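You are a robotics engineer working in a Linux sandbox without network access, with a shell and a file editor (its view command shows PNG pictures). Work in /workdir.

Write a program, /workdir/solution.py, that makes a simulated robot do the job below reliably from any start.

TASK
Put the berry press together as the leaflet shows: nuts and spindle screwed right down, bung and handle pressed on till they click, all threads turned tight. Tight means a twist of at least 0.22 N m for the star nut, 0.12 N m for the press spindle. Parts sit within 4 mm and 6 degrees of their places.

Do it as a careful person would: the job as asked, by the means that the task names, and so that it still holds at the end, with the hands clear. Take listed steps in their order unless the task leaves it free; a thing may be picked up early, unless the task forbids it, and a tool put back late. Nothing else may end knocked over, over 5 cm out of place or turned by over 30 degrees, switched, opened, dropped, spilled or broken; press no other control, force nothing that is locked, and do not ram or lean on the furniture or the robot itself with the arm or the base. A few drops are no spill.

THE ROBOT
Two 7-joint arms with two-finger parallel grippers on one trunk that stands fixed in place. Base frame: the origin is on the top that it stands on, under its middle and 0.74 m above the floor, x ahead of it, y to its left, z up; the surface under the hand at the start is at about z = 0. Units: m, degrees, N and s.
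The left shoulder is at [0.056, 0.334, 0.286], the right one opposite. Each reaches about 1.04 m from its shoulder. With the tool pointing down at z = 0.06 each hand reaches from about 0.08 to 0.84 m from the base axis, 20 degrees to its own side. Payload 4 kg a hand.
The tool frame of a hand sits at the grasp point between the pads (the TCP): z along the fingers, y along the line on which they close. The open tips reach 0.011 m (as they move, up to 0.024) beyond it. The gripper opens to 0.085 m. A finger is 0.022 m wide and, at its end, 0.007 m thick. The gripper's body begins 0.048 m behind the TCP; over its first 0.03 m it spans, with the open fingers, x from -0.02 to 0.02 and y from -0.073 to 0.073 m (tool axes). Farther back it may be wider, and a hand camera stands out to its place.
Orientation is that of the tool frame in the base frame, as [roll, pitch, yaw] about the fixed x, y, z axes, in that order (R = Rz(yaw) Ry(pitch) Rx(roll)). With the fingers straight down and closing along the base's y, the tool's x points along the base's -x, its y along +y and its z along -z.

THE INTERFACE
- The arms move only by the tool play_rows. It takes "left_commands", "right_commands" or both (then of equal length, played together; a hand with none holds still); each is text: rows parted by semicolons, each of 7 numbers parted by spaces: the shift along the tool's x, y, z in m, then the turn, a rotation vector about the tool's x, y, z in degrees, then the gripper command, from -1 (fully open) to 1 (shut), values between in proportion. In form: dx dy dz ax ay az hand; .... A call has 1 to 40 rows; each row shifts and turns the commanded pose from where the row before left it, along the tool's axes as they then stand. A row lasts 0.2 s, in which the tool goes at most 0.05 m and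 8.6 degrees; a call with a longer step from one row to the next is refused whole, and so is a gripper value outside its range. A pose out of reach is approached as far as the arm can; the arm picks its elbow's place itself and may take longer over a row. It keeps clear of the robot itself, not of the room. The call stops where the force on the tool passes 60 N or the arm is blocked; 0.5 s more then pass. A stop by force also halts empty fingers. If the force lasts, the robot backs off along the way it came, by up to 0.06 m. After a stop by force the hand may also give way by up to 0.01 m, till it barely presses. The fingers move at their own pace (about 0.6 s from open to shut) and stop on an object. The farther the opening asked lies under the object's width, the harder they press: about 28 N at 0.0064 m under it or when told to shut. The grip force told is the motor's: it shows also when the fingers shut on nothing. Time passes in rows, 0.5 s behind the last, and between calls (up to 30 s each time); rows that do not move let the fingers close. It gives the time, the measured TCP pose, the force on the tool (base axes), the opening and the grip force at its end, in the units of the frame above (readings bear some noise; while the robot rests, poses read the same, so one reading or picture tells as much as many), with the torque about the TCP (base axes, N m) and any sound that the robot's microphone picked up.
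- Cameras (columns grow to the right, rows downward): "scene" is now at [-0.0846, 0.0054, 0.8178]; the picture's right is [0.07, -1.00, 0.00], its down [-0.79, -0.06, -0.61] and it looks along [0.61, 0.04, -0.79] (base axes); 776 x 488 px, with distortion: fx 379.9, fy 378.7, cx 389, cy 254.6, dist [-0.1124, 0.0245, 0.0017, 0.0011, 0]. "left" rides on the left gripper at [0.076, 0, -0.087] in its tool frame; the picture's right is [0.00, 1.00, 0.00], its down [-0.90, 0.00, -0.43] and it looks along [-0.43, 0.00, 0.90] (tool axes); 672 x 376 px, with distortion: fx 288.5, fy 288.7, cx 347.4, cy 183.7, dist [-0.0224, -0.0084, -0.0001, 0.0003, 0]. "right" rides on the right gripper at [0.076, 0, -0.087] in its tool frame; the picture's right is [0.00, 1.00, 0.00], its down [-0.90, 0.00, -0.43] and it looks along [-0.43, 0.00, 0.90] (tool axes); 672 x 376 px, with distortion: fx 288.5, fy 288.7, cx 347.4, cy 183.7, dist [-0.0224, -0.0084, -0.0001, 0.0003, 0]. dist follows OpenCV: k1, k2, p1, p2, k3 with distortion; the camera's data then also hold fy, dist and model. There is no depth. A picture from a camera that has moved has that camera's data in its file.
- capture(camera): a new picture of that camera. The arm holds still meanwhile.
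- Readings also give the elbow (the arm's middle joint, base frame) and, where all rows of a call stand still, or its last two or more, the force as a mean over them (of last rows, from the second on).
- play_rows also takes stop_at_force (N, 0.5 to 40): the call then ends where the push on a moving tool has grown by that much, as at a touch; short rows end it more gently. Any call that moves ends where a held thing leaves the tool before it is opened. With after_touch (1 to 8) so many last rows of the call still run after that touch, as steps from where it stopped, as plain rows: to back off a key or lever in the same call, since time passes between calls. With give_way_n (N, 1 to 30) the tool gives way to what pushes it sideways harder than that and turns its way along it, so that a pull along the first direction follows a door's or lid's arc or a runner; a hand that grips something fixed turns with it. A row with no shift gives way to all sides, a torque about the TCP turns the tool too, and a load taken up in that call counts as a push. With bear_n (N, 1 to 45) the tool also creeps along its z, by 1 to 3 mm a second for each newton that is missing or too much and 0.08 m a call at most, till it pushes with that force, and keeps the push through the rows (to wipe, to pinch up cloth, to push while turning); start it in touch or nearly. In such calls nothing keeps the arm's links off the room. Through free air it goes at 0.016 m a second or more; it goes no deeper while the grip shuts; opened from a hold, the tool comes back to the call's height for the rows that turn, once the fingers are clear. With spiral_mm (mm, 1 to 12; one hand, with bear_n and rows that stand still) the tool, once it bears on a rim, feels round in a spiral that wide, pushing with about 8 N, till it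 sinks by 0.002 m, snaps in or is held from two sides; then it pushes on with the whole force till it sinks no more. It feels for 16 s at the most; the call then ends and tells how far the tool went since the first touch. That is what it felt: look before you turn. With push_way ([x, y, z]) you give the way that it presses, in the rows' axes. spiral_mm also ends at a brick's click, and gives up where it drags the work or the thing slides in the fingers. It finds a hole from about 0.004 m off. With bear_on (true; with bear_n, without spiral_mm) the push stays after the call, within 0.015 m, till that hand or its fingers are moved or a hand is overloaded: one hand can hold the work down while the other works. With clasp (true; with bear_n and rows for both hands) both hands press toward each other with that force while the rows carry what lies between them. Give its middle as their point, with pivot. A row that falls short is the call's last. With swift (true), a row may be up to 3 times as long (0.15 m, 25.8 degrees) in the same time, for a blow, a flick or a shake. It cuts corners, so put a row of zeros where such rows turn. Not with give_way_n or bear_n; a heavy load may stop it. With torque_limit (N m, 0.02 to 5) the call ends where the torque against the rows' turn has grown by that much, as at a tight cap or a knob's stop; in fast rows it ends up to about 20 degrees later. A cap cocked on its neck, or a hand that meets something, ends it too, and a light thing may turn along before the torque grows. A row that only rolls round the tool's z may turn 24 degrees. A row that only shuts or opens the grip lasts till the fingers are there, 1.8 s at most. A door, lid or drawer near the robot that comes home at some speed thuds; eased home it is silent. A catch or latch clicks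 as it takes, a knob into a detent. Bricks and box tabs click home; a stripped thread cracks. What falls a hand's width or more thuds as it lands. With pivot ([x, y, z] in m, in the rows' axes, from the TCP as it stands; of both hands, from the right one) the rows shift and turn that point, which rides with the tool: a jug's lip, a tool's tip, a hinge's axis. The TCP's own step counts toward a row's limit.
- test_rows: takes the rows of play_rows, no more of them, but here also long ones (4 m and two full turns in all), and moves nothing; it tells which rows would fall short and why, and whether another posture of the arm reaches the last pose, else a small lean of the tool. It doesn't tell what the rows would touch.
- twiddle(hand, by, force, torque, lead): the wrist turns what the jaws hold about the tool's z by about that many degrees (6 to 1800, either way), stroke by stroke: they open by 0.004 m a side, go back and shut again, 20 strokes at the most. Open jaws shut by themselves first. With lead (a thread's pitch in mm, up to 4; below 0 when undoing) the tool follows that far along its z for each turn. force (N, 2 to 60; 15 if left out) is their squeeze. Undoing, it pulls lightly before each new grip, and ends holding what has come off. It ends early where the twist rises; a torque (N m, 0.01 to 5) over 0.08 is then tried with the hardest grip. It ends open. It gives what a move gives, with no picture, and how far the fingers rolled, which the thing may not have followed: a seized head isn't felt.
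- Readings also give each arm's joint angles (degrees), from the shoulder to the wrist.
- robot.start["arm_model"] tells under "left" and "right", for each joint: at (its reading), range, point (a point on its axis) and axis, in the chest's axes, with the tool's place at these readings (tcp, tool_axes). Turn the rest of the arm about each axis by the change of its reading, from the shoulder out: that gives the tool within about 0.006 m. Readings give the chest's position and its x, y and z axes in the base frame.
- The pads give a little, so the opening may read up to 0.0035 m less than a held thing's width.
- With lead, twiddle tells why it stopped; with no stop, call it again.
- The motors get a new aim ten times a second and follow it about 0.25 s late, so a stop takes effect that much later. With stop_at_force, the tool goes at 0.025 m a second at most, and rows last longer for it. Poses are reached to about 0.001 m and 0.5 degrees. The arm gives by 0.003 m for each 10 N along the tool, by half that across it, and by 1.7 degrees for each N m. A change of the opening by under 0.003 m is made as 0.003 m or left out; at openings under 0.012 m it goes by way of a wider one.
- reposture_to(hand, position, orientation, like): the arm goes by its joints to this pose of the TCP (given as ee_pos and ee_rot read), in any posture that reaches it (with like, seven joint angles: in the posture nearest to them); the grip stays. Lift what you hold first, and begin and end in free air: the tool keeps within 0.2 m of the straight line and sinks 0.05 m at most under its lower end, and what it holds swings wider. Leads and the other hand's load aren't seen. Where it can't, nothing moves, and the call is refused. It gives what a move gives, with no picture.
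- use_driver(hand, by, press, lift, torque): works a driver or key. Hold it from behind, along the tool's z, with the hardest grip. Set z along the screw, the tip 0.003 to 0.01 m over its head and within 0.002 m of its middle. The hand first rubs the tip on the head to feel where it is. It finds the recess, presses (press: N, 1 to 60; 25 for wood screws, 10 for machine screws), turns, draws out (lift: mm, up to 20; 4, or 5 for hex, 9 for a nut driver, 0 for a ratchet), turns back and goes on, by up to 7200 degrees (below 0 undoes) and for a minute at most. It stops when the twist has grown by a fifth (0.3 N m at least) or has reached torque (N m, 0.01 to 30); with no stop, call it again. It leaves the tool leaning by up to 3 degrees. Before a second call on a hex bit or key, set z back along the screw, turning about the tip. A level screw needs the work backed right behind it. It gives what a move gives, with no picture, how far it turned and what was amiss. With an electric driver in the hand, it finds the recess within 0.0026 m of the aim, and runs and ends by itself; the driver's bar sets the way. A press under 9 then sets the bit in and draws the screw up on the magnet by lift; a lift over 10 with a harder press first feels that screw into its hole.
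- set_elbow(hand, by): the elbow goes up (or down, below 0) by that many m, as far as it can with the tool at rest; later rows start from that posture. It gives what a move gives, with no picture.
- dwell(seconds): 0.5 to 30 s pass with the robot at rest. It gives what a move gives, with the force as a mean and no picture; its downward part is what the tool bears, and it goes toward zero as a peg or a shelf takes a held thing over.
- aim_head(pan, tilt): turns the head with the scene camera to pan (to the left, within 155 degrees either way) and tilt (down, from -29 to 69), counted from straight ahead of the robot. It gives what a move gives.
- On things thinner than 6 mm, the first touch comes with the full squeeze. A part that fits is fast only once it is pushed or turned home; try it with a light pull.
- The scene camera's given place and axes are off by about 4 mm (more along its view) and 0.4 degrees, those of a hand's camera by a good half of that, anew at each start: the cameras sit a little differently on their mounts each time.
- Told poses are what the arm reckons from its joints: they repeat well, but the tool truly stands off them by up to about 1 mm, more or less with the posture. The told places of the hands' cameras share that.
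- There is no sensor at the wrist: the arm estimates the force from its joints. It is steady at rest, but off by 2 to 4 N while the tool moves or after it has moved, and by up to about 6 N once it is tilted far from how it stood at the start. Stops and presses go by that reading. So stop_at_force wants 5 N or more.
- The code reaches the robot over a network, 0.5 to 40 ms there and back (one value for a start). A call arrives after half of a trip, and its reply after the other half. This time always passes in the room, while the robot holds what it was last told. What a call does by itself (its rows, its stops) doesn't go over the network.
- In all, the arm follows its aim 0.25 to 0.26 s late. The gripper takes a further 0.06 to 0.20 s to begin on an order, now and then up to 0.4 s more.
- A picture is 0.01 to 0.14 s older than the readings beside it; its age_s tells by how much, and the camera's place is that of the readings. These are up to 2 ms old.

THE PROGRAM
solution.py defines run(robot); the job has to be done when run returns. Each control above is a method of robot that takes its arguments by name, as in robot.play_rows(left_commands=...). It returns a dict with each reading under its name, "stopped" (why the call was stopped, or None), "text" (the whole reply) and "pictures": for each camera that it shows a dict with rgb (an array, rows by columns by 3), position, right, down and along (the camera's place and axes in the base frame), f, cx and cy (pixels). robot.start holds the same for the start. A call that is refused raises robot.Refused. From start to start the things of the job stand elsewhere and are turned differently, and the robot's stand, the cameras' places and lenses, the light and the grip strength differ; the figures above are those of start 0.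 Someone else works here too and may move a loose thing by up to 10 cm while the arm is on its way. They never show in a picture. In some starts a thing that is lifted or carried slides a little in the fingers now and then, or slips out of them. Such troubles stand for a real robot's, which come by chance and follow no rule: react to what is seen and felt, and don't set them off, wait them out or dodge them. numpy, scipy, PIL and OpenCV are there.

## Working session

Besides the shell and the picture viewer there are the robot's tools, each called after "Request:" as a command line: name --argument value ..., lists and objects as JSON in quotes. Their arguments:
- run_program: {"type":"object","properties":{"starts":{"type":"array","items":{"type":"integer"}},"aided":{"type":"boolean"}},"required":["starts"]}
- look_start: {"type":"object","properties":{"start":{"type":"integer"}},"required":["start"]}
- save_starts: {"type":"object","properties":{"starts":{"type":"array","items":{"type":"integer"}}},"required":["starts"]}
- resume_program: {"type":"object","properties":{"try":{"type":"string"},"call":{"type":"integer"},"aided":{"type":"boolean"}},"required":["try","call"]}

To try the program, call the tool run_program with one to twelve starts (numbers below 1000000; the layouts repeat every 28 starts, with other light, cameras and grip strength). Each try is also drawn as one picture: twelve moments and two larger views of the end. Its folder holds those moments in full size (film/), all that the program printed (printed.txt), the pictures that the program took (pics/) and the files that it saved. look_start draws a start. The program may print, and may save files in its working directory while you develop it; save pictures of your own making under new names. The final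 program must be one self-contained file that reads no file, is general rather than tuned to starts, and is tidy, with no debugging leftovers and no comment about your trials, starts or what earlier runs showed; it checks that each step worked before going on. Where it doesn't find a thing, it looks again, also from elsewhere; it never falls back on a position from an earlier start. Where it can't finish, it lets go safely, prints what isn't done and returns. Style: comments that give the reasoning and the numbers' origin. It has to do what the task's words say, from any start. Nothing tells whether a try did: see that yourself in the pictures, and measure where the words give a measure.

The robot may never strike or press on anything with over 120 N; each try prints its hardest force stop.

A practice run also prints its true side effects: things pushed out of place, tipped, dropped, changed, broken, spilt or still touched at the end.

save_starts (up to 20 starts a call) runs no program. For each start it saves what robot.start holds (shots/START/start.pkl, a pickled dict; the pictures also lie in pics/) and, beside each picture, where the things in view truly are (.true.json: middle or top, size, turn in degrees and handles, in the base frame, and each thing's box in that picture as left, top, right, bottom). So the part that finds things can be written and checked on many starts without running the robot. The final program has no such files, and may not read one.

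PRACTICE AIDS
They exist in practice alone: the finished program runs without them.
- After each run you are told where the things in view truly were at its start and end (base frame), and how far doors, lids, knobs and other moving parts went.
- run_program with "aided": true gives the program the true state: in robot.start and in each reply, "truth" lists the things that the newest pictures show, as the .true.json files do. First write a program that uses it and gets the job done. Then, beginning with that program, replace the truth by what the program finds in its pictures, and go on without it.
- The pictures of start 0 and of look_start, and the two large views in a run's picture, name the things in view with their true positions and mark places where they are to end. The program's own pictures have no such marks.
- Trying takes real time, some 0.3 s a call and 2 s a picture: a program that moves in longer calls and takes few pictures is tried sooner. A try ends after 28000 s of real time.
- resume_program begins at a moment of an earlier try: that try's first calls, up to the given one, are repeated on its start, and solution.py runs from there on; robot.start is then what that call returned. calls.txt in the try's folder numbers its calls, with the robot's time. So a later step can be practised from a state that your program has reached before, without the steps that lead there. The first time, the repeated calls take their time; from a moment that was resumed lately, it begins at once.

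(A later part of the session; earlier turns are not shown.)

```bash
cd /workdir && cat src/s5_hand.py src/s6_find.py
```

```text
# ---------------------------------------------------------------------------------------------------
# The room as far as it is known, and a hand that moves in it.

class Trouble(Exception):
    """A step has failed, but may be tried again."""


class Missing(Exception):
    """There is no use in trying again."""


class Thing:
    def __init__(self, name, kind, T=None):
        self.name, self.kind, self.shape = name, kind, kind.shape
        self.T = T  # its pose while it is known to lie somewhere

    def distance(self, points, far):
        return self.shape.distance(apply(inverse(self.T), points), far)

    def middle(self):
        return apply(self.T, self.shape.middle)[0]


class Part(Thing):
    """A thing that is to be fitted to the press, over the point `place` (mm) of its base.

    The heights (mm) are those of its underside, found by touch: `seat` when it is home, `touch` where a light push
    takes it, `entry` where it would stand if it missed its hole or rod. `lean` is how far from upright the hand may
    be. A screw has a `lead` (mm a turn) and is tightened to `twist` (N m); a push fit `snaps`.
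    """

    def __init__(self, name, kind, press, place, seat, touch, entry, lean=30, lead=0, twist=0, snaps=False):
        super().__init__(name, kind)
        self.press, self.seat = press, pose(p=np.array([*place, seat]) * MM)
        self.touch, self.entry = (touch - seat) * MM, (entry - seat) * MM
        self.lean, self.lead, self.twist, self.snaps = lean, lead, twist, snaps
        self.last = None  # where it was last known to be
        self.tried = []  # the hands and their orientations with which it has been grasped

    def above(self):
        """How far over its seat it clears the whole press."""
        return self.press.shape.high[2] + 0.02 - self.seat[2, 3]

    def offset(self, T):
        """How far a pose is from the seat: sideways, upward, and in degrees of tilt."""
        poses = inverse(self.press.T @ self.seat) @ T @ self.kind.symmetries
        nearest = poses[poses[:, 2, 2].argmax()]
        return norm(nearest[:2, 3]), nearest[2, 3], angle(nearest[:3, 2], Z)


class Room:
    """The known things. Off the work area other furniture may stand, so the arms stay high there."""

    FAR = 0.03  # clearances are not told apart beyond this
    HIGH = 0.52  # taller than kitchen utensils on a neighbouring table
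    LEVEL = -0.001  # the table's height as the cameras see it

    def __init__(self):
        self.ground, self.things, self.hands = [Thing("table", TABLE, pose(p=Z * self.LEVEL))], [], []
        self.unknown = 0.27  # the height up to which things may stand that aren't found yet: the leaflet's at first
        self.area = Solid(-1e3, 1e3, outline=box(-300, 950, -680, 680))

    def placed(self, but=()):
        return [thing for thing in self.ground + self.things if thing.T is not None and thing not in but]

    def in_sight(self, *but):
        """What may hide a thing from a camera, as (shape, pose)."""
        return [(thing.shape, thing.T) for thing in self.placed([*but, *self.ground])]

    def gap(self, points, far, things):
        """Distance of points from the nearest of the things, up to `far`."""
        result = np.full(points.shape[:-1], far)
        low, high = bounds(points) if points.size else (0, 0)
        for thing in things:
            if norm(thing.middle() - thing.middle().clip(low, high)) < thing.shape.size / 2 + far:
                result = np.minimum(result, thing.distance(points, far))
        return result

    def bears(self, thing, T):
        """Whether a thing could lie at T: on something, and not in anything."""
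        points = apply(T, thing.shape.points)
        if thing.kind is BOARD:
            return all(other.distance(points, 0.01).min() > -0.006 for other in self.placed([thing, self.ground[0]])
                       if other.kind is BOARD)
        gaps = self.gap(points, 0.01, self.placed([thing]))
        return abs(gaps.min()) < 0.0045 and (gaps[points[:, 2] > points[:, 2].min() + 0.005] < 0.0005).mean() < 0.2

    def mark_area(self):
        """The work area: round the things and the shoulders, with 0.17 m to spare for a hand."""
        points = [apply(thing.T, thing.shape.points[::10]) for thing in self.placed(self.ground[:1])]
        points += [np.r_[hand.arm.shoulder + 0.18 * ring(8), [hand.home(0)[0][:3, 3]]] for hand in self.hands]
        points = np.concatenate(points)
        points = cv2.convexHull(points[:, :2].astype(np.float32)) + 0.17 * ring(8)[:, :2]
        hull = cv2.convexHull(points.reshape(-1, 2).astype(np.float32))
        self.area = Solid(-1e3, 1e3, outline=cv2.approxPolyDP(hull, 0.01, True)[:, 0] / MM)

    def distance(self, points, far, but=()):
        outside = np.maximum(-self.area.distance(points), points[..., 2] - self.HIGH)
        return np.min([outside, points[..., 2] - self.unknown, self.gap(points, far, self.placed(but))], 0)


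def rows_along(path):
    """The rows of shifts and turns that lead from each of the poses to the next."""
    steps = inverse(path[:-1]) @ path[1:]
    return np.c_[steps[:, :3, 3], Rotation.from_matrix(steps[:, :3, :3]).as_rotvec(degrees=True)]


class Hand:
    def __init__(self, robot, room, side):
        self.robot, self.room, self.side, self.arm = robot, room, side, Arm(robot.start, side)
        self.mount = MOUNT  # refined by calibrate()
        self.load = self.grip = self.hold = None  # the part in the fingers, how it was taken, its pose in the tool frame
        self.snapped = False  # whether a snap has been heard since this was last cleared
        self.opening = OPEN  # as commanded
        self.read(robot.start)
        self.aim = self.T  # the commanded pose, from which rows count
        room.hands.append(self)

    @property
    def other(self):
        return next(hand for hand in self.room.hands if hand is not self)

    def read(self, reply):
        turned = Rotation.from_euler("xyz", reply[self.side + "_ee_rot"], degrees=True).as_matrix()
        self.T, self.q = pose(turned, reply[self.side + "_ee_pos"]), np.array(reply[self.side + "_joint angles"])
        self.gap = reply[self.side + "_finger_gap"]

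    def call(self, control, **arguments):
        try:
            reply = getattr(self.robot, control)(**arguments)
        except self.robot.Refused as refusal:
            raise Trouble(f"the {self.side} arm refuses: {refusal}") from None
        for hand in self.room.hands:
            hand.read(reply)
        self.snapped |= any(line.startswith("heard") and ("snap" in line or "click" in line)
                            for line in reply["text"].splitlines())
        return reply

    # Clearance

    def distance(self, points, far, stance=None):
        """Distance of points from this hand, its arm and what it holds: as they are, or at a (pose, posture)."""
        T, q = stance or (self.T, self.q)
        local = apply(inverse(T), points)
        found = [shape.distance(local, far) for shape in hand_at(self.gap)]
        if self.load:
            found.append(self.load.shape.distance(apply(inverse(self.hold), local), far))
        spine = self.arm.spine(q[None])[0]
        squares = (points ** 2).sum(-1)[..., None] - 2 * points @ spine.T + (spine ** 2).sum(1)
        return np.min(found + [np.sqrt(squares.min(-1).clip(0)) - Arm.RADIUS], 0)

    def clearance(self, T, q, gap, carried=None, but=(), alone=False):
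        """The room left at tool poses T with postures q. `carried` are points held in the tool frame.

        The gripper's body and the arm are known less well than the fingers and get 4 and 15 mm more.
        """
        fingers, body = hand_at(gap)
        near = fingers.points if carried is None else np.r_[fingers.points, carried]
        result = np.full(len(T), Room.FAR)
        for points, spare in ((apply(T, near), 0), (apply(T, body.points), 0.004),
                              (self.arm.spine(q), Arm.RADIUS + 0.015)):
            found = self.room.distance(points, Room.FAR + spare, but)
            if not alone:
                found = np.minimum(found, self.other.distance(points, Room.FAR + spare + 0.01) - 0.01)
            result = np.minimum(result, found.min(1) - spare)
        return result

    def carried(self):
        return apply(self.hold, self.load.shape.points) if self.load else None

    def along(self, q, T):
        """The postures at poses T, passed in turn from posture q; None if a joint runs out on the way."""
        postures = self.arm.follow(q, T)
        smooth = np.abs(np.diff(np.r_[q[None], postures], axis=0)).max() < 70
        return postures if smooth and np.isfinite(self.arm.strain(postures)).all() else None

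    def ranked(self, T, extra):
        """Those of the poses that the arm can take, the easiest first: (cost with `extra`, index, posture)."""
        if not len(T):
            return []
        q, cost = self.arm.postures(T)
        way = np.abs(q - self.q)
        cost = cost + 0.2 * way.max(-1) + 0.05 * way.sum(-1) + np.reshape(extra, (-1, 1))
        best = cost.argmin(1)
        cost = cost.min(1)
        return [(cost[i], i, q[i, best[i]]) for i in np.argsort(cost) if np.isfinite(cost[i])]

    # Moves

    def play(self, rows, **options):
        """Plays rows of shifts and turns with the present grip, and stops at the first call that is cut short."""
        grip = 1 - 2 * self.opening / OPEN
        for first in range(0, len(rows), 40):
            text = "; ".join(" ".join(f"{v:.5f}" for v in (*row, grip)) for row in rows[first:first + 40])
            reply = self.call("play_rows", **{self.side + "_commands": text}, **options)
            if reply["stopped"] or "bear_n" in options:
                self.aim = self.T
                break
        self.check_load()
        return reply

    def check_load(self):
        if self.load and self.gap < 0.002:  # the thinnest thing held, the plate's rim, is 6 mm
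            self.load.last, self.load = (self.T @ self.hold)[:3, 3], None
            raise Trouble("it has left the fingers")

    def glide(self, goal, step=0.03, **options):
        """Goes to a pose in a straight line."""
        change = inverse(self.aim) @ goal
        degrees = math.degrees(Rotation.from_matrix(change[:3, :3]).magnitude())
        count = max(1, math.ceil(norm(change[:3, 3]) / step), math.ceil(degrees / 6))
        path, self.aim = between(self.aim, goal, np.linspace(0, 1, count + 1)), goal
        return self.play(rows_along(path), **options)

    def set_gap(self, gap):
        self.opening = min(gap, OPEN)
        self.play(np.zeros((1, 6)))

    def close_on(self, part, grip):
        """Shuts the fingers, and takes the part as held if they stop at its width. The pads give by up to 3.5 mm."""
        self.set_gap(0)
        if not -0.0045 < self.gap - grip.width < 0.004:
            raise Trouble(f"the fingers have closed to {self.gap / MM:.0f} mm, not {grip.width / MM:.0f}")
        self.load, self.grip, self.hold, part.T = part, grip, inverse(grip.T), None

    def let_go(self, width):
        self.load = None
        self.set_gap(width + SPARE)

    def twiddle(self, degrees, twist, lead):
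        reply = self.call("twiddle", hand=self.side, by=float(degrees), force=15, torque=twist, lead=lead)
        self.aim, self.opening = self.T, self.gap
        return reply

    def leg(self, a, b):
        """The least clearance between two postures, less what is wanted there; None if the arm won't go that way."""
        count = max(4, math.ceil(np.abs(b - a).max() / 4))
        q = a + np.linspace(0, 1, count + 1)[:, None] * (b - a)
        T = self.arm.forward(q)[1]
        p = T[:, :3, 3]
        # reposture_to keeps within 0.2 m of the straight line and 0.05 m under its lower end.
        if norm(p - np.linspace(p[0], p[-1], len(p))).max() > 0.18 or p[:, 2].min() < p[[0, -1], 2].min() - 0.04:
            return None
        room = self.clearance(T, q, self.gap, self.carried())
        wanted = np.minimum(room[0] + 0.1 * norm(p - p[0]), room[-1] + 0.1 * norm(p - p[-1])) - 0.003
        return (room - np.minimum(wanted, 0.02)).min()

    def route(self, goal, q):
        """Stops (pose, posture) that lead to the goal: straight there, or raised at either end, or by way of home."""
        def raised(T, posture):
            inward = unit((self.arm.shoulder - T[:3, 3]) * (1, 1, 0))
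            poses = shifted(T, [Z * up + inward * back for up, back in ((0.07, 0), (0.17, 0), (0.12, 0.1), (0.25, 0.15))])
            postures = self.arm.follow(posture, poses)
            usable = np.isfinite(self.arm.strain(postures)) & (
                self.clearance(poses, postures, self.gap, self.carried()) > 0.01)
            return [[]] + [[stop] for stop, ok in zip(zip(poses, postures), usable) if ok]

        def length(stops):
            return np.abs(np.diff([self.q] + [s[1] for s in stops], axis=0)).max(1).sum() + 15 * len(stops)

        halfway = self.home((self.q[6] + q[6]) / 2)
        routes = [a + b + c + [(goal, q)] for a in raised(self.T, self.q) for b in ([], [halfway]) for c in raised(goal, q)]
        leg = functools.lru_cache(None)(lambda a, b: self.leg(np.array(a), np.array(b)))
        for stops in sorted(routes, key=length):
            postures = [tuple(self.q)] + [tuple(s[1]) for s in stops]
            if all((leg(a, b) or -1) > 0 for a, b in zip(postures, postures[1:])):
                return stops
        return None

    def travel(self, goal, q):
        """Goes to a pose by the joints, round whatever is in the way."""
        stops = self.route(goal, q)
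        if stops is None:
            raise Trouble(f"the {self.side} arm finds no free way")
        for T, posture in stops:
            angles = Rotation.from_matrix(T[:3, :3]).as_euler("xyz", degrees=True)
            reply = self.call("reposture_to", hand=self.side, position=T[:3, 3].tolist(), orientation=angles.tolist(),
                              like=posture.tolist())
            self.aim = self.T if reply["stopped"] else T
            self.check_load()
            if reply["stopped"]:
                raise Trouble(f"the {self.side} arm was stopped: {reply['stopped']}")

    def home(self, wrist):
        """A high pose on the arm's own side, out of the other's way, with the last joint at `wrist`."""
        T = pose(DOWN, self.arm.shoulder * (0, 1.1, 0) + (0.42, 0, 0.40))
        q = self.arm.solve(T[None], np.array([10]), np.array([1]))
        q[0, 6] = wrist
        return self.arm.forward(q)[1][0], q[0]

    def park(self):
        T, q = self.home(np.clip(self.q[6], -100, 100))
        if norm(T[:3, 3] - self.T[:3, 3]) > 0.02:
            self.travel(T, q)

    def shapes(self):
        return [(shape, self.T) for shape in hand_at(self.gap)]

    # Pictures

    def picture(self):
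        self.call("dwell", seconds=0.5)  # the arm still creeps for a moment after a move
        self.check_load()
        self.aim = self.T  # moves that count from the pose of the picture share its error, which so drops out
        return View(self.robot.capture(camera=self.side)["pictures"][self.side], self)

    def look(self, target, distance, earlier=()):
        """A picture of a point from about that far, from a side that the earlier pictures lack; or None."""
        heading, slant, scale = np.array(list(itertools.product(range(0, 360, 20), (15, 30, 45), (1, 1.3, 1.7)))).T
        # The point is put 8 degrees over the picture's middle, clear of the fingers.
        sight = np.einsum("nij,j->ni", turn(Z, heading) @ turn(Y, -slant), -Z)
        R = turn(Z, heading) @ turn(Y, 25.5 - 8 - slant) @ DOWN
        T = pose(R, target - sight * (distance * scale)[:, None] - R @ MOUNT[:3, 3])
        cost = 150 * (scale - 1) + np.abs(slant - 25)
        for view in earlier:
            cost = cost + 4 * np.maximum(0, 40 - angle(sight, target - view.T[:3, 3]))
        for _, i, q in self.ranked(T, cost):
            if self.clearance(T[i][None], q[None], self.gap)[0] > 0.02 and self.route(T[i], q):
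                self.travel(T[i], q)
                return self.picture()
        return None


# ---------------------------------------------------------------------------------------------------
# Finding things.

def spots_for(room, thing, centre, radius, spacing=None):
    """Free places round a point where the thing could lie, at the height of what it would lie on."""
    spacing = spacing or thing.kind.grain
    offsets = np.mgrid[-radius:radius:spacing, -radius:radius:spacing, 0:1].reshape(3, -1).T
    spots = offsets[norm(offsets) < radius] + (centre[0], centre[1], Room.LEVEL)
    spots = spots[room.area.distance(spots) < 0]
    others = room.placed([thing])
    # A part may lie on a board, the base's plate or the tub's floor; the big things stand on the table.
    for height in (0.009, 0.017, 0.022) if thing.shape.size < 0.25 else ():
        probes = spots * (1, 1, 0) + Z * (Room.LEVEL + height - 0.002)
        spots[room.gap(probes, 0.001, others) < 0, 2] = Room.LEVEL + height
    for other in others:  # only a holder has room for a part in its bore
        spots = spots[other.distance(spots + Z * 0.003, 0.01) > (0.008 if other.kind.holds else 0)]
    return spots


def painted_spots(kind, views, spots):
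    """Those of the spots near which some of the thing's paint shows in most of the pictures."""
    if not kind.colour:
        return spots
    paint, seen = 0, 1e-3
    for view in views:
        width = int(0.6 * kind.shape.size * view.K[0, 0] / norm(view.T[:3, 3] - spots.mean(0))) | 1
        uv = view.project(spots + Z * min(kind.shape.high[2] / 2, 0.015))
        free = sample(view.free, uv)
        paint, seen = paint + (sample(cv2.blur(view.paint(kind.colour), (width, width)), uv) > 0.12) * free, seen + free
    return spots[paint / seen > 0.6]


def fit_lying(room, thing, T, views, tilt):
    """(support, pose) of a thing that lies near T, and within about `tilt` degrees of how it does there."""
    others, grain = room.in_sight(thing), thing.kind.grain
    reach = max(round(grain * view.K[0, 0] / norm(view.T[:3, 3] - T[:3, 3])) for view in views)
    spread = spread_of((2 * grain / MM, 2 * grain / MM, 0.4 + tilt / 2), (tilt, tilt, 15))
    T = refine(thing.shape, T, views, spread, others, (reach + 2, reach + 1, 3, 2))
    return support(thing, T, views, others) * room.bears(thing, T), T


def search(room, thing, views, centre, radius):
    """(support, pose) of the best place for a thing within `radius` of a point."""
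    kind = thing.kind
    spots = painted_spots(kind, views, spots_for(room, thing, centre, radius))
    rough = candidates(kind, views, spots, kind.attitudes, 6)
    fits = [(0.0, None)] + [fit_lying(room, thing, T, views, 0.1) for T in rough]
    for T in rough[:2] if kind.holds else []:
        # A part may lean, as on a board's edge. That has to fit clearly better to be believed.
        leans = np.concatenate([turn(axis, (0, 7, 14, 21)) for axis in ring(12)]) @ T[:3, :3]
        near = np.mgrid[-3:4, -3:4, 0:2].reshape(3, -1).T * (kind.grain, kind.grain, BOARD.shape.high[2])
        near += apply(T, kind.shape.middle)[0] * (1, 1, 0) + Room.LEVEL * Z
        for leaning in candidates(kind, views, near, kind.lying(leans), 2):
            score, leaning = fit_lying(room, thing, leaning, views, 5)
            fits.append((score - 0.12, leaning))
    return max(fits, key=lambda fit: fit[0])


def fit_seated(room, part, views):
    """(support, pose) of a part on its way into its seat, or home."""
    seat, others = part.press.T @ part.seat, room.in_sight(part)
    spots = seat[:3, 3] + np.outer(np.arange(0, part.entry + 0.004, 0.002), Z)
    spins = pose(seat[:3, :3] @ (ROUND if len(part.kind.spins) < len(ROUND) else EYE[None]))
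    fits = []
    for handicap, T in zip((0, 0.1, 0.1), candidates(part.kind, views, spots[:1], spins, 1) + candidates(part.kind, views, spots, spins, 2)):
        T = refine(part.shape, T, views, spread_of((0.7, 0.7, 1.5), (1, 1, 5)), others, (4, 3, 2, 2))
        fits.append((support(part, T, views, others) - handicap, T))
    return max(fits, key=lambda fit: fit[0])


def fit_held(hand, view):
    """(support, pose in the tool frame) of the part in the fingers, which may have slid between the pads."""
    part, T = hand.load, hand.T @ hand.hold
    frame = T @ hand.grip.contact
    slides = np.mgrid[-14:15:2, 0:1, -14:15:2].reshape(3, -1).T * MM @ frame[:3, :3].T
    turns = frame @ pose(turn(Y, range(-32, 33, 4))) @ inverse(frame) @ T
    fits = []
    for handicap, start in zip((0, 0.15, 0.15), [T] + candidates(part.kind, [view], slides, turns, 2)):
        # The pads fix the part along the line on which they close, and hold its axis in their plane.
        fitted = refine(part.shape, start, [view], spread_of((1.5, 0.4, 1.5), (2, 3, 0.3)), reaches=(8, 5, 3, 2),
                        frame=start @ hand.grip.contact)
        fits.append((support(part, fitted, [view]) - handicap, fitted))
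    score, T = max(fits, key=lambda fit: fit[0])
    return score, inverse(hand.T) @ T
```

```bash
cd /workdir && cat src/s7_plans.py
```

```text
# ---------------------------------------------------------------------------------------------------
# Planning. Costs are loose penalties on one scale: about 1 for each 4 degrees that the arm has to turn.

HOVER = 0.07  # from this far back the hand's camera has the grasp point in the middle of its picture
SWEEP = np.array([HOVER, 0.045, 0.02, 0])
STROKE = np.arange(0, 121, 8)  # a screw's first turn, enough to catch its thread


def backed(T, by):
    """Tool poses drawn back along the fingers."""
    return T @ pose(p=np.multiply.outer(by, -Z))


def crowding(clearance):
    return 5 * np.maximum(0, 15 - clearance / MM)


def added_strain(hand, postures):
    strain = hand.arm.strain(postures)
    return strain.max() - strain[0]


class Grip:
    """A way to hold a part. T is the tool's pose in the part's frame. `contact` is a frame in the middle of the
    line that the pads touch, with its x along that line and its y along their closing."""

    def __init__(self, T, contact, width, cost):
        self.T, self.contact, self.width, self.cost = T, contact, width, cost
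        self.tips = np.array(list(itertools.product((-0.011, 0.011), np.linspace(-1, 1, 4) * (width / 2 + 0.015), [tip(width)])))

    def fits(self, kind):
        """Whether the hand clears the rest of the part, coming in open and once it has closed."""
        for gap, T, least in ((self.width + 0.003, self.T, 0.0012), (self.width + SPARE, backed(self.T, SWEEP[1:]), 0.0025)):
            points = apply(inverse(T), kind.shape.points)
            fingers, body = hand_at(gap)
            if fingers.distance(points, 0.005).min() < least or body.distance(points, 0.005).min() < 0.004:
                return False
        return True


@functools.lru_cache(None)
def grips_of(kind):
    """The grips on each of the kind's holds: from every 15 degrees, at each depth, on each stretch of 25 mm."""
    grips = []
    for a, b, way, width in kind.holds:
        line, along, width = np.linspace(a, b, round(math.dist(a, b)) + 1) * MM, unit(np.subtract(b, a)), width * MM
        # A place on the line is put on the pad, so far from its end and so far beside its middle.
        places, depths, sides = np.array([(place, *spot) for place in range(0, len(line), 2 + len(line) // 40)
                                          for spot in ((3.5, 0), (6, 0), (9, 0), (13, 0), (3.5, 7), (3.5, -7))]).T
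        for closing, pitch in itertools.product((way, -way) if any(a[:2]) else (way,), range(0, 360, 15)):
            R = turn(closing, pitch) @ np.c_[np.cross(along, closing), closing, -along]
            T = pose(R, line[places.astype(int)] - np.c_[sides * MM, 0 * sides, tip(width) - depths * MM] @ R.T)
            on_pad = (apply(inverse(T), line) - Z * tip(width)) / MM
            touched = (np.abs(on_pad[..., 0]) <= 11) & (np.abs(on_pad[..., 2] + 18.7) <= 18.7)
            length = touched.sum(1)
            middles, centred = touched @ line / length[:, None], (on_pad * touched[..., None]).sum(1) / length[:, None]
            # A good grip has a long contact, well inside the pad and near the part's middle.
            cost = (200 / length - 100 / centred[:, 2] - 0.6 * centred[:, 2] + 2 * np.abs(centred[:, 0])
                    + 0.3 * norm(middles - kind.shape.middle) / MM)
            kept = {}
            for i in np.argsort(cost):
                key = places[i] // 25, depths[i], sides[i]
                if length[i] >= 9 and key not in kept and all(norm(T[i, :3, 3] - g.T[:3, 3]) > 1.5 * MM for g in kept.values()):
                    grip = Grip(T[i], pose(np.c_[along, closing, np.cross(along, closing)], middles[i]), width, cost[i])
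                    if grip.fits(kind):
                        kept[key] = grip
            grips += kept.values()
    return grips


def seating(hand, part, grip, hold):
    """The best way for a hand to fit a part that it holds so: (cost, the part's pose in the press, the posture
    over it), or None."""
    if not part.lean and norm(grip.contact[:2, 3]) > 0.005:  # a push or twist has to go through the part's axis
        return None
    press, seats, width = part.press, part.seat @ part.kind.symmetries, grip.width
    leans = angle((seats @ inverse(hold))[:, :3, 2], -Z)
    seats, leans = seats[leans < part.lean + 7], leans[leans < part.lean + 7]
    rises = np.outer(np.r_[np.linspace(part.above(), 0.012, 4), 0], Z)
    found = []
    for cost, i, q in hand.ranked(shifted(press.T @ seats @ inverse(hold), rises[0]), 1.5 * leans):
        if len(found) > 7 or found and cost + 5 > min(f[0] for f in found):
            break
        path = shifted(press.T @ seats[i], rises)
        path = np.r_[path, path[-1] @ pose(turn(Z, -STROKE[5::5] * bool(part.lead)))] @ inverse(hold)
        postures = hand.along(q, path)
        if postures is not None:
            room = np.minimum(*(hand.clearance(path[:5], postures[:5], gap, alone=True) for gap in (width, width + SPARE)))
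            if room.min() > 0.003:
                found.append((cost + 2 * crowding(room).mean() + added_strain(hand, postures), seats[i], q))
    return min(found, key=lambda f: f[0], default=None)


@functools.lru_cache(None)
def seating_cost(hand, part, grip):
    """The cost of seating with a grip, or None. It is remembered for as long as one attempt lasts."""
    plan = seating(hand, part, grip, inverse(grip.T))
    return plan and plan[0]


def leeway(first, first_width, second, second_width):
    """The least distance between two hands while one comes in open, and while the other then leaves open."""
    least = []
    for A, a, B, b in ((first, first_width, second, second_width), (second, second_width, first, first_width)):
        points = apply(inverse(A) @ backed(B, SWEEP[1:]), np.concatenate([s.points for s in hand_at(b + SPARE)]))
        least += [shape.distance(points, 0.015).min() for shape in hand_at(a)]
    return min(least)


def takings(taker, part, held, width):
    """Up to 12 of the other hand's grips that suit the seat and leave room for a hand at `held`:
    (cost, the symmetry that the grip is turned by, grip)."""
    costs = {grip: seating_cost(taker, part, grip) for grip in grips_of(part.kind)}
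    symmetries, found = part.kind.symmetries[::3 if len(part.kind.spins) > 6 else 1], []
    for cost, grip in sorted(((cost + grip.cost, grip) for grip, cost in costs.items() if cost), key=lambda f: f[0]):
        for symmetry in symmetries:
            if len(found) < 12 and angle(held[:3, 2], (symmetry @ grip.T)[:3, 2]) > 55:  # else the wrists collide
                room = leeway(held, width, symmetry @ grip.T, grip.width)
                found += [(cost + crowding(room), symmetry, grip)] if room > 0.003 else []
    return found


def handover(giver, part, grip, hold):
    """The best way to pass a part to the other hand: (cost, the giver's pose and posture, the symmetry, the taker's
    grip and its posture as it hovers), or None."""
    taker, width, random = giver.other, grip.width, np.random.default_rng(0)
    options = takings(taker, part, inverse(hold), width)
    if not options:
        return None
    # They meet low and in front of the chest, but not over the press, where a fallen part is hard to get at.
    meetings = pose(Rotation.random(4000, random).as_matrix(), random.uniform((0.3, -0.3, 0.15), (0.7, 0.3, 0.34), (4000, 3)))
    meetings = meetings[meetings[:, 2, 2] < 0.2]
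    over = norm((meetings[:, :3, 3] - part.press.T[:3, 3])[:, :2]) < 0.14
    costs, chosen, postures = map(np.array, zip(*giver.ranked(meetings, 60 * over + 150 * meetings[:, 2, 3])))
    meetings, pairs = meetings[chosen], []
    for cost, symmetry, grip in options:
        T = meetings @ hold @ symmetry @ grip.T
        usable = np.flatnonzero(T[:, 2, 2] < 0.2)
        for total, i, q in taker.ranked(backed(T[usable], HOVER), costs[usable] + cost)[:40]:
            pairs.append((total, meetings[usable[i]], postures[usable[i]], symmetry, grip, q))
    for pair in sorted(pairs, key=lambda p: p[0]):
        _, meeting, posture, symmetry, grip, q = pair
        leaving, coming = backed(meeting, SWEEP[::-1]), backed(meeting @ hold @ symmetry @ grip.T, SWEEP)
        left, came = giver.along(posture, leaving), taker.along(q, coming)
        if left is not None and came is not None and min(
                giver.clearance(leaving, left, width, apply(hold, part.shape.points), [part], alone=True).min(),
                taker.clearance(coming, came, grip.width + SPARE, None, [part], alone=True).min(),
                giver.distance(taker.arm.spine(came), 0.1, (meeting, posture)).min() - Arm.RADIUS,
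                taker.distance(giver.arm.spine(left), 0.1, (coming[-1], came[-1])).min() - Arm.RADIUS) > 0.02:
            return pair
    return None


def resting(hand, part, grip, hold):
    """The best place on a board to set a part down, so that it can be taken anew from straight above:
    (cost, its pose there, the posture over it), or None."""
    room, kind = hand.room, part.kind
    spots = np.concatenate([np.zeros((0, 3))] + [spots_for(room, part, board.T[:3, 3], 0.15 - kind.shape.size / 2, 0.025)
                                                 for board in room.placed() if board.kind is BOARD])
    spots = spots[room.gap(spots + Z * 0.015, 1.0, room.placed([part, *room.ground])) > kind.shape.size / 2 + 0.025]
    if not len(spots):
        return None
    ease = np.min([h.arm.postures(pose(DOWN, spots + Z * 0.1))[1].min(1) for h in room.hands], 0)
    rests = kind.lying(turn(X, kind.rests[0])) @ kind.symmetries
    rest = rests[(rests @ inverse(hold))[:, 2, 2].argmin()]
    poses = shifted(pose(turn(Z, range(0, 360, 20)))[:, None] @ rest, spots).reshape(-1, 4, 4)
    for cost, i, q in hand.ranked(shifted(poses, Z * HOVER) @ inverse(hold), np.tile(2 * ease, 18))[:200]:
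        T = poses[i] @ inverse(hold)
        path = np.r_[shifted(T, np.outer(SWEEP, Z)), backed(T, SWEEP[::-1])]
        postures = hand.along(q, path)
        if postures is not None and approach(hand, part, path, postures, grip.width) < 40:
            return cost, poses[i], q
    return None


def approach(hand, part, path, postures, width):
    """The cost of the other things' nearness to a hand on its way to a part; infinite if it would touch any."""
    if hand.clearance(path, postures, width + SPARE, None, [part], alone=True).min() < 0.0015:
        return np.inf
    room = hand.clearance(path, postures, width + SPARE, None, [part, *hand.room.ground], alone=True).min()
    return crowding(room) if room > 0.003 else np.inf


def picking(hands, part, sequels):
    """The best way to take a part up: (hand, symmetry, grip, posture as it hovers), or None.

    `sequels` lists what may follow (seating, handover, resting), each with a cost for the time and risk that it adds.
    """
    grips, symmetries = grips_of(part.kind), part.kind.symmetries
    T = (part.T @ symmetries)[:, None] @ np.stack([g.T for g in grips])
    leans, room = angle(T[..., :3, 2], -Z), hands[0].room
    usable = (leans < 92) & (room.gap(apply(T, np.stack([g.tips for g in grips])), 0.01, room.placed([part])).min(-1) > 0.0015)
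    which, T, options = np.argwhere(usable), T[usable], []
    costs = leans[usable] ** 2 / 50 + np.array([g.cost for g in grips])[which[:, 1]]
    for hand in hands:
        # What has been tried before is less likely to work than something new.
        again = sum(40.0 * (np.einsum("nij,ij->n", T[:, :3, :3], R) > 2.8) for tried, R in part.tried if tried is hand)
        options += [(*option, hand) for option in hand.ranked(backed(T, HOVER), costs + again)]
    options.sort(key=lambda option: option[0])
    least, best = np.inf, None
    for penalty, sequel in sequels:
        onward = {}
        for cost, i, q, hand in options:
            grip = grips[which[i, 1]]
            if penalty + cost + 30 > least or sum(map(bool, onward.values())) > (8 if sequel is seating else 2):
                break
            if sequel is seating and (hand, grip) not in onward:
                onward[hand, grip] = seating(hand, part, grip, inverse(grip.T))
            if onward.get((hand, grip), True) is None:
                continue
            path = np.r_[backed(T[i], SWEEP), shifted(T[i], np.outer((0.03, 0.06), Z))]
            postures = hand.along(q, path)
            cost += np.inf if postures is None else (
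                approach(hand, part, path, postures, grip.width) + added_strain(hand, postures))
            if penalty + cost + 30 < least:
                if (hand, grip) not in onward:
                    onward[hand, grip] = sequel(hand, part, grip, inverse(grip.T))
                if onward[hand, grip] and penalty + cost + onward[hand, grip][0] < least:
                    least, best = penalty + cost + onward[hand, grip][0], (hand, symmetries[which[i, 0]], grip, q)
    return best
```

```bash
cd /workdir && cat src/s8_job.py
```

```text
# ---------------------------------------------------------------------------------------------------
# The job.

DOUBTFUL, FOUND, SURE = 0.4, 0.6, 0.8  # levels of support
TOUCH = 7  # N: well over the 4 N by which the force reading is off in motion
STILL = np.zeros((2, 6))


class Job:
    def __init__(self, robot):
        self.robot, self.room = robot, Room()
        self.hands = [Hand(robot, self.room, side) for side in ("left", "right")]
        self.press = press = Thing("base", BASE)  # its shape grows as parts are fitted
        rods = (ROD / MM, 0), (-ROD / MM, 0)
        # The leaflet's steps. The twists are well over the 0.22 and 0.12 N m asked for, since the arm only
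        # estimates them, and well under the 0.7 N m at which the loose base turns along.
        self.todo = [Part("bung", BUNG, press, OUTLET[:2] / MM, 28, 35, 42, lean=0, snaps=True),
                     Part("drain plate", PLATE, press, (0, 0), 22, 22, 42),
                     Part("basket", BASKET, press, (0, 0), 28.5, 28.5, 32),
                     Part("ram", RAM, press, (0, 0), 52.5, 52.5, 113.5),
                     *(Part("sleeve", SLEEVE, press, rod, 18, 18, 177) for rod in rods),
                     Part("yoke", YOKE, press, (0, 0), 150, 150, 177),
                     *(Part("star nut", NUT, press, rod, 166, 174.6, 177, lean=0, lead=1.5, twist=0.36) for rod in rods),
                     Part("spindle", SPINDLE, press, (0, 0), 144, 165.6, 172, lean=0, lead=4, twist=0.24),
                     Part("handle", HANDLE, press, (0, 0), 220, 225, 236, lean=0, snaps=True)]

    # Looking

    def look(self, target, distance, earlier=()):
        """A picture by the nearer of the empty hands, in a list that is empty if neither gets there."""
        for hand in sorted((h for h in self.hands if not h.load), key=lambda h: norm(h.arm.shoulder - target)):
            hand.other.park()
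            view = hand.look(target, distance, earlier)
            if view:
                return [view]
        return []

    def site(self, centre, radius, count):
        """Pictures of a place from several sides, with the place: (views, centre, radius)."""
        views = []
        for _ in range(count):
            views += self.look(centre, 0.2 + 0.6 * radius, views)
        return views, centre, radius

    def find(self, thing, sites):
        """Sets a thing's pose, if it is at one of the sites. A doubtful match gets a closer look."""
        thing.T = None
        fits = [(*search(self.room, thing, *site), site[0]) for site in sites if site[0]]
        score, T, views = max(fits, key=lambda fit: fit[0], default=(0, None, []))
        for _ in range(2):
            if DOUBTFUL < score < SURE:
                middle = apply(T, thing.shape.middle)[0]
                views = self.look(middle, 0.16 + 0.6 * thing.shape.size, views) + views[:2]
                score, T = search(self.room, thing, views, middle, 6 * thing.kind.grain)
        thing.T = T if score > FOUND else None
        return score > FOUND

    def locate(self, thing, hint):
        """Looks for a thing round a point, and then all over the work area, the nearest places first."""
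        hint = np.array([hint[0], hint[1], 0.02])
        grid = hint + np.mgrid[-5:6, -5:6, 0:1].reshape(3, -1).T * 0.16
        for centre in sorted(grid[self.room.area.distance(grid) < -0.03], key=lambda centre: norm(centre - hint)):
            site = self.site(centre, 0.15 + thing.shape.size / 4, 3 if norm(centre - hint) < 0.01 else 2)
            if thing in self.todo and site[0] and norm((self.press.T @ thing.seat)[:2, 3] - centre[:2]) < 0.12:
                score, thing.T = fit_seated(self.room, thing, site[0])
                if score > FOUND:
                    return True
            if self.find(thing, [site]):
                return True
        return False

    def survey(self):
        """Calibrates the hands' cameras and finds everything, the tall things first."""
        room, press = self.room, self.press
        overview = [View(self.robot.start["pictures"]["scene"])]
        for hand in self.hands:
            views = [hand.picture()]
            hand.park()
            views.append(hand.picture())
            hand.mount = fit_mount(views)
            overview += views
        overview.append(View(self.robot.capture(camera="scene")["pictures"]["scene"]))
        boards, middle = [Thing("board", BOARD) for _ in range(2)], np.array([0.5, 0, 0])
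        room.things += [Thing("leaflet", LEAFLET), press]
        room.ground += boards
        for thing in room.things + boards:
            if not self.find(thing, [(overview, middle, 0.6)]) and not self.locate(thing, middle):
                raise Trouble(f"the {thing.name} is nowhere to be seen")
        room.unknown = 0.16  # a sleeve that stands on a board
        room.mark_area()

        sites = [self.site(board.T[:3, 3], 0.3, 3) for board in boards]
        # The pads alone can't tell a camera's turn from its shift; the base seen from several sides can.
        views = []
        for hand in self.hands:
            hand.other.park()
            own = []
            for _ in range(3):
                own += filter(None, [hand.look(press.T[:3, 3] + 0.02 * Z, 0.3, own)])
            views += own
        if not self.find(press, [(views, press.middle(), 0.12)]):
            raise Trouble("the base isn't where it was seen")
        for _ in range(3):
            for hand in {view.hand for view in views}:
                hand.mount = fit_mount([view for view in views if view.hand is hand], [press])
            press.T = refine(press.shape, press.T, views, spread_of((2, 2, 0.3), (0.05, 0.05, 1)), room.in_sight(press))
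        for thing in room.placed([room.ground[0], press]):
            thing.T = fit_lying(room, thing, thing.T, views + sites[0][0] + sites[1][0], 0.1)[1]

        # Large and plain things first: a small model may fit on a piece of a larger thing, but not the reverse.
        order = BASKET, PLATE, RAM, YOKE, SLEEVE, NUT, HANDLE, TALL_HOLDER, LOW_HOLDER, SPINDLE, BUNG
        holders, hint = [Thing("holder", TALL_HOLDER), Thing("holder", LOW_HOLDER)], middle
        for thing in sorted(self.todo + holders, key=lambda thing: order.index(thing.kind)):
            room.things.append(thing)
            if self.find(thing, sites) or thing in self.todo and self.locate(thing, hint):
                hint = thing.middle()
            elif thing in self.todo:
                raise Trouble(f"the {thing.name} is nowhere to be seen")
        room.unknown = -1.0
        room.mark_area()

    # Handling

    def confirm(self, hand, part):
        """Refits a part by a picture from just before it; it may have been moved, or been seen wrongly from afar."""
        view, others = hand.picture(), self.room.in_sight(part)
        T = refine(part.shape, part.T, [view], spread_of((2, 2, 0.7), (1.5, 1.5, 6)), others, (9, 6, 4, 2, 2))
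        score, part.last = support(part, T, [view], others), part.middle()
        rival, R = search(self.room, part, [view], part.last, 0.012 if score > FOUND else 0.12)
        if score > max(FOUND, rival - 0.1) or rival > FOUND and apart(part.kind, T, R) < 0.004:
            part.T = T
            return
        part.T = R if rival > SURE else None
        raise Trouble("it doesn't lie as it was seen before")

    def reach_in(self, hand, part, grip, T):
        """Goes straight in with the open hand and closes it on a part at pose T; backs out if that fails."""
        goal = T @ grip.T
        try:
            hand.glide(backed(goal, 0.05))
            if hand.glide(goal, 0.004, stop_at_force=TOUCH)["stopped"]:
                if norm(hand.T[:3, 3] - goal[:3, 3]) > 0.004:
                    raise Trouble("the fingers have met something on their way to it")
                hand.glide(backed(hand.aim, 0.001))
            hand.close_on(part, grip)
        except Trouble:
            hand.let_go(grip.width)
            hand.glide(backed(goal, HOVER))
            raise

    def grasp(self, part, sequels):
        """Closes the best suited hand on a part that lies somewhere, and returns that hand."""
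        plan = picking(self.hands, part, sequels)
        if plan is None:
            part.last, part.T = part.middle(), None
            raise Trouble("no hand can get at it")
        hand, symmetry, grip, q = plan
        part.T = part.T @ symmetry
        hover = backed(part.T @ grip.T, HOVER)
        part.tried.append((hand, hover[:3, :3]))
        hand.other.park()
        hand.set_gap(grip.width + SPARE)
        hand.travel(hover, q)
        self.confirm(hand, part)
        T, part.T = part.T, None
        self.reach_in(hand, part, grip, T)
        if part.kind is SLEEVE and abs(T[2, 2]) > 0.9 and part.offset(T)[0] > 0.01:
            self.room.things.append(Thing("peg", PEG, pose(p=apply(T, part.shape.middle)[0] - part.shape.middle)))
        return hand

    def clear_of_press(self, hand):
        """Draws a hand straight up, if it is down between the press's parts."""
        points = np.r_[hand_at(hand.gap)[0].points, hand.carried() if hand.load else np.zeros((0, 3))]
        rise = self.press.shape.high[2] + 0.02 - apply(hand.T, points)[:, 2].min()
        if rise > 0.01 and norm((hand.T[:3, 3] - self.press.T[:3, 3])[:2]) < 0.11:
            hand.glide(shifted(hand.aim, rise * Z), 0.005, stop_at_force=20)

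    def refit_hold(self, hand):
        """Takes a picture, and by it how the part sits in the fingers now."""
        view = hand.picture()
        hand.hold = fit_held(hand, view)[1]
        return view

    def pass_over(self, giver, plan):
        _, meeting, posture, symmetry, grip, q = plan
        taker, part, width = giver.other, giver.load, giver.grip.width
        taker.park()
        giver.travel(meeting, posture)
        self.refit_hold(giver)
        T = giver.T @ giver.hold @ symmetry
        if leeway(giver.T, width, T @ grip.T, grip.width) < 0.001:
            raise Trouble("it has slid in the fingers")
        taker.set_gap(grip.width + SPARE)
        taker.travel(backed(T @ grip.T, HOVER), q)
        # Each arm is off by up to 1 mm, so the taker goes by its own camera.
        T = refine(part.shape, T, [taker.picture()], spread_of(1.2, 1), giver.shapes())
        giver.check_load()
        self.reach_in(taker, part, grip, T)
        giver.let_go(width)
        giver.glide(backed(giver.aim, HOVER), 0.01)
        giver.park()

    def put_down(self, hand):
        part, width = hand.load, hand.grip.width
        plan = resting(hand, part, hand.grip, hand.hold)
        if plan is None:
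            raise Trouble("there is no place to set it down")
        _, T, q = plan
        hand.other.park()
        hand.travel(shifted(T, HOVER * Z) @ inverse(hand.hold), q)
        self.refit_hold(hand)
        hand.glide(shifted(T, 0.012 * Z) @ inverse(hand.hold))
        hand.glide(shifted(T, -0.003 * Z) @ inverse(hand.hold), 0.002, stop_at_force=TOUCH)
        hand.let_go(width)
        part.T = T
        hand.glide(backed(hand.aim, HOVER), 0.01)

    def fetch(self, part):
        """Gets a part into a hand that can fit it, and returns that hand with its seating."""
        for _ in range(4):
            hand = next((hand for hand in self.hands if hand.load), None)
            if hand is None:
                hand = self.grasp(part, ((0, seating), (100, handover), (1000, resting)))
                hand.glide(shifted(hand.aim, 0.06 * Z), 0.005, stop_at_force=20)  # clear of a peg or holder
                self.clear_of_press(hand)
            self.refit_hold(hand)
            if plan := seating(hand, part, hand.grip, hand.hold):
                return hand, plan
            if plan := handover(hand, part, hand.grip, hand.hold):
                self.pass_over(hand, plan)
            else:
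                self.put_down(hand)
        raise Trouble("no grip on it suits its seat")

    # Fitting

    def refit_press(self, hand, view):
        """Refits the press, which may have crept or been moved, in the picture that also shows the part."""
        press = self.press
        others = self.room.in_sight(press) + [(hand.load.shape, hand.T @ hand.hold)]
        T = refine(press.shape, press.T, [view], spread_of((2, 2, 0.3), (0.05, 0.05, 1)), others)
        if support(press, T, [view], others) > DOUBTFUL:
            press.T = T
            return
        self.clear_of_press(hand)
        T = press.T
        if not self.locate(press, press.middle()):
            press.T = T
        raise Trouble("the press isn't where it was")

    def insert(self, hand, plan):
        """Brings the part over its seat and down until it rests there; checks by the depth that it went in."""
        part, press, (_, seat, q) = hand.load, self.press, plan

        def tool(rise):
            return shifted(press.T @ seat, rise * Z) @ inverse(hand.hold)

        def blocked():
            return part.offset(hand.T @ hand.hold)[1] - part.touch > 0.004 and not hand.snapped

        hand.other.park()
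        hand.travel(tool(part.above()), q)
        for rise in part.above(), part.entry + 0.012:
            hand.glide(tool(rise), 0.005, stop_at_force=10)
            self.refit_press(hand, self.refit_hold(hand))
        hand.glide(tool(part.entry + 0.01))
        hand.snapped = False
        hand.glide(tool(-0.004), 0.002, stop_at_force=TOUCH)
        if blocked():
            hand.play(STILL, bear_n=8, spiral_mm=4, push_way=(-hand.T[2, :3]).tolist())
            if blocked():
                raise Trouble("it doesn't go in")

    def press_home(self, hand):
        """Pushes ever harder until the part snaps in; push fits take up to 30 N."""
        for force in (15, 23, 31, 39):
            if not hand.snapped:
                hand.play(STILL, bear_n=force, push_way=(-hand.T[2, :3]).tolist())
        if not hand.snapped:
            raise Trouble("it doesn't click")

    def screw_home(self, hand):
        """Starts the thread while the part is still held, then turns it by strokes until it is tight."""
        part, grip = hand.load, hand.grip
        height = part.offset(hand.T @ hand.hold)[1]
        expected = 360 * min(height, part.touch) / (part.lead * MM)
        # The first stroke goes round the part's axis, which may lie beside the tool's.
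        path = hand.hold @ pose(turn(Z, -STROKE)) @ inverse(hand.hold)
        hand.play(STILL, bear_n=4)
        hand.play(rows_along(path), bear_n=4)
        hand.let_go(grip.width)
        turned, stops = STROKE[-1], 0
        while stops < 2:  # a second stop shows that the first was no false alarm
            if turned > expected + 900:
                raise Trouble("it turns without getting tight")
            # The hand drifts as it twiddles, so it is set on the thread's axis anew before each go.
            rise = max(0, min(height, part.touch) - turned / 360 * part.lead * MM)
            T = hand.T @ inverse(grip.T)
            hand.glide(pose(swing(T[:3, 2], Z) @ T[:3, :3], (self.press.T @ part.seat)[:3, 3] + rise * Z) @ grip.T)
            reply = hand.twiddle(60 if stops else 720, part.twist, part.lead)
            turned += reply["fingers rolled"]
            if "on nothing" in reply["text"]:
                raise Trouble("it is gone from between the fingers")
            stops = stops + 1 if "twist at the wrist rose" in reply["text"] else 0
        if turned < 0.6 * expected:
            hand.twiddle(-turned - 120, part.twist, -part.lead)
            raise Trouble("its thread has bound early")

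    def verify(self, part, views):
        """Checks in pictures that a part is home, and makes it a piece of the press."""
        press, part.last = self.press, (self.press.T @ part.seat)[:3, 3]
        for again in (True, True, False):
            score, T = fit_seated(self.room, part, views)
            sideways, height, tilt = part.offset(T)
            if score > DOUBTFUL and max(sideways, abs(height)) < 0.003 and tilt < 5:
                placed = pose(turn(Z, math.degrees(math.atan2(*(inverse(press.T) @ T)[1::-1, 0]))), part.seat[:3, 3])
                press.shape = Shape(press.shape.solids + [solid.moved(placed) for solid in part.shape.solids], press.shape.step / MM)
                part.T = None
                return
            if again:
                views = views + self.look(apply(T, part.shape.middle)[0], 0.2 + part.shape.size, views)
        part.T = T if score > FOUND else None
        raise Trouble("it doesn't show in its seat")

    def attempt(self, part):
        """One go at a step, from whatever state an earlier one has left."""
        seating_cost.cache_clear()
        started = False
        if not any(hand.load for hand in self.hands):
            if part.T is None and not self.locate(part, part.last):
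                raise Missing("it is nowhere to be seen")
            sideways, height, tilt = part.offset(part.T)
            started = sideways < 0.004 and height < part.touch + 0.003 and tilt < 10
        if started and not (part.lead or part.snaps):
            return self.verify(part, self.site(part.middle(), 0.1, 2)[0])
        if started:
            hand = self.grasp(part, ((0, seating),))
            hand.snapped = False
        else:
            hand, plan = self.fetch(part)
            self.insert(hand, plan)
        part.last, width = (self.press.T @ part.seat)[:3, 3], hand.grip.width
        try:
            if part.snaps:
                self.press_home(hand)
            elif part.lead:
                self.screw_home(hand)
        finally:
            hand.let_go(width)
        hand.glide(shifted(hand.aim, HOVER * Z), 0.01)
        view = hand.picture()
        self.clear_of_press(hand)
        self.verify(part, [view])

    def install(self, part):
        for _ in range(10):
            try:
                return self.attempt(part)
            except Trouble as trouble:
                print(f"The {part.name}: {trouble}.")
                for hand in self.hands:
                    with contextlib.suppress(Trouble):
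                        self.clear_of_press(hand)
        raise Missing("it fails again and again")

    def finish(self):
        """Sets down what is still held and takes the hands away."""
        for hand in self.hands:
            with contextlib.suppress(Trouble):
                if hand.load:
                    self.clear_of_press(hand)
                    self.put_down(hand)
        for hand in self.hands:
            with contextlib.suppress(Trouble):
                hand.park()


def run(robot):
    job = Job(robot)
    try:
        job.survey()
        while job.todo:
            job.install(job.todo[0])
            del job.todo[0]
        print("The press is put together.")
    except (Trouble, Missing) as reason:
        print(f"Stopped: {reason}. Not fitted: {', '.join(part.name for part in job.todo)}.")
    job.finish()
```

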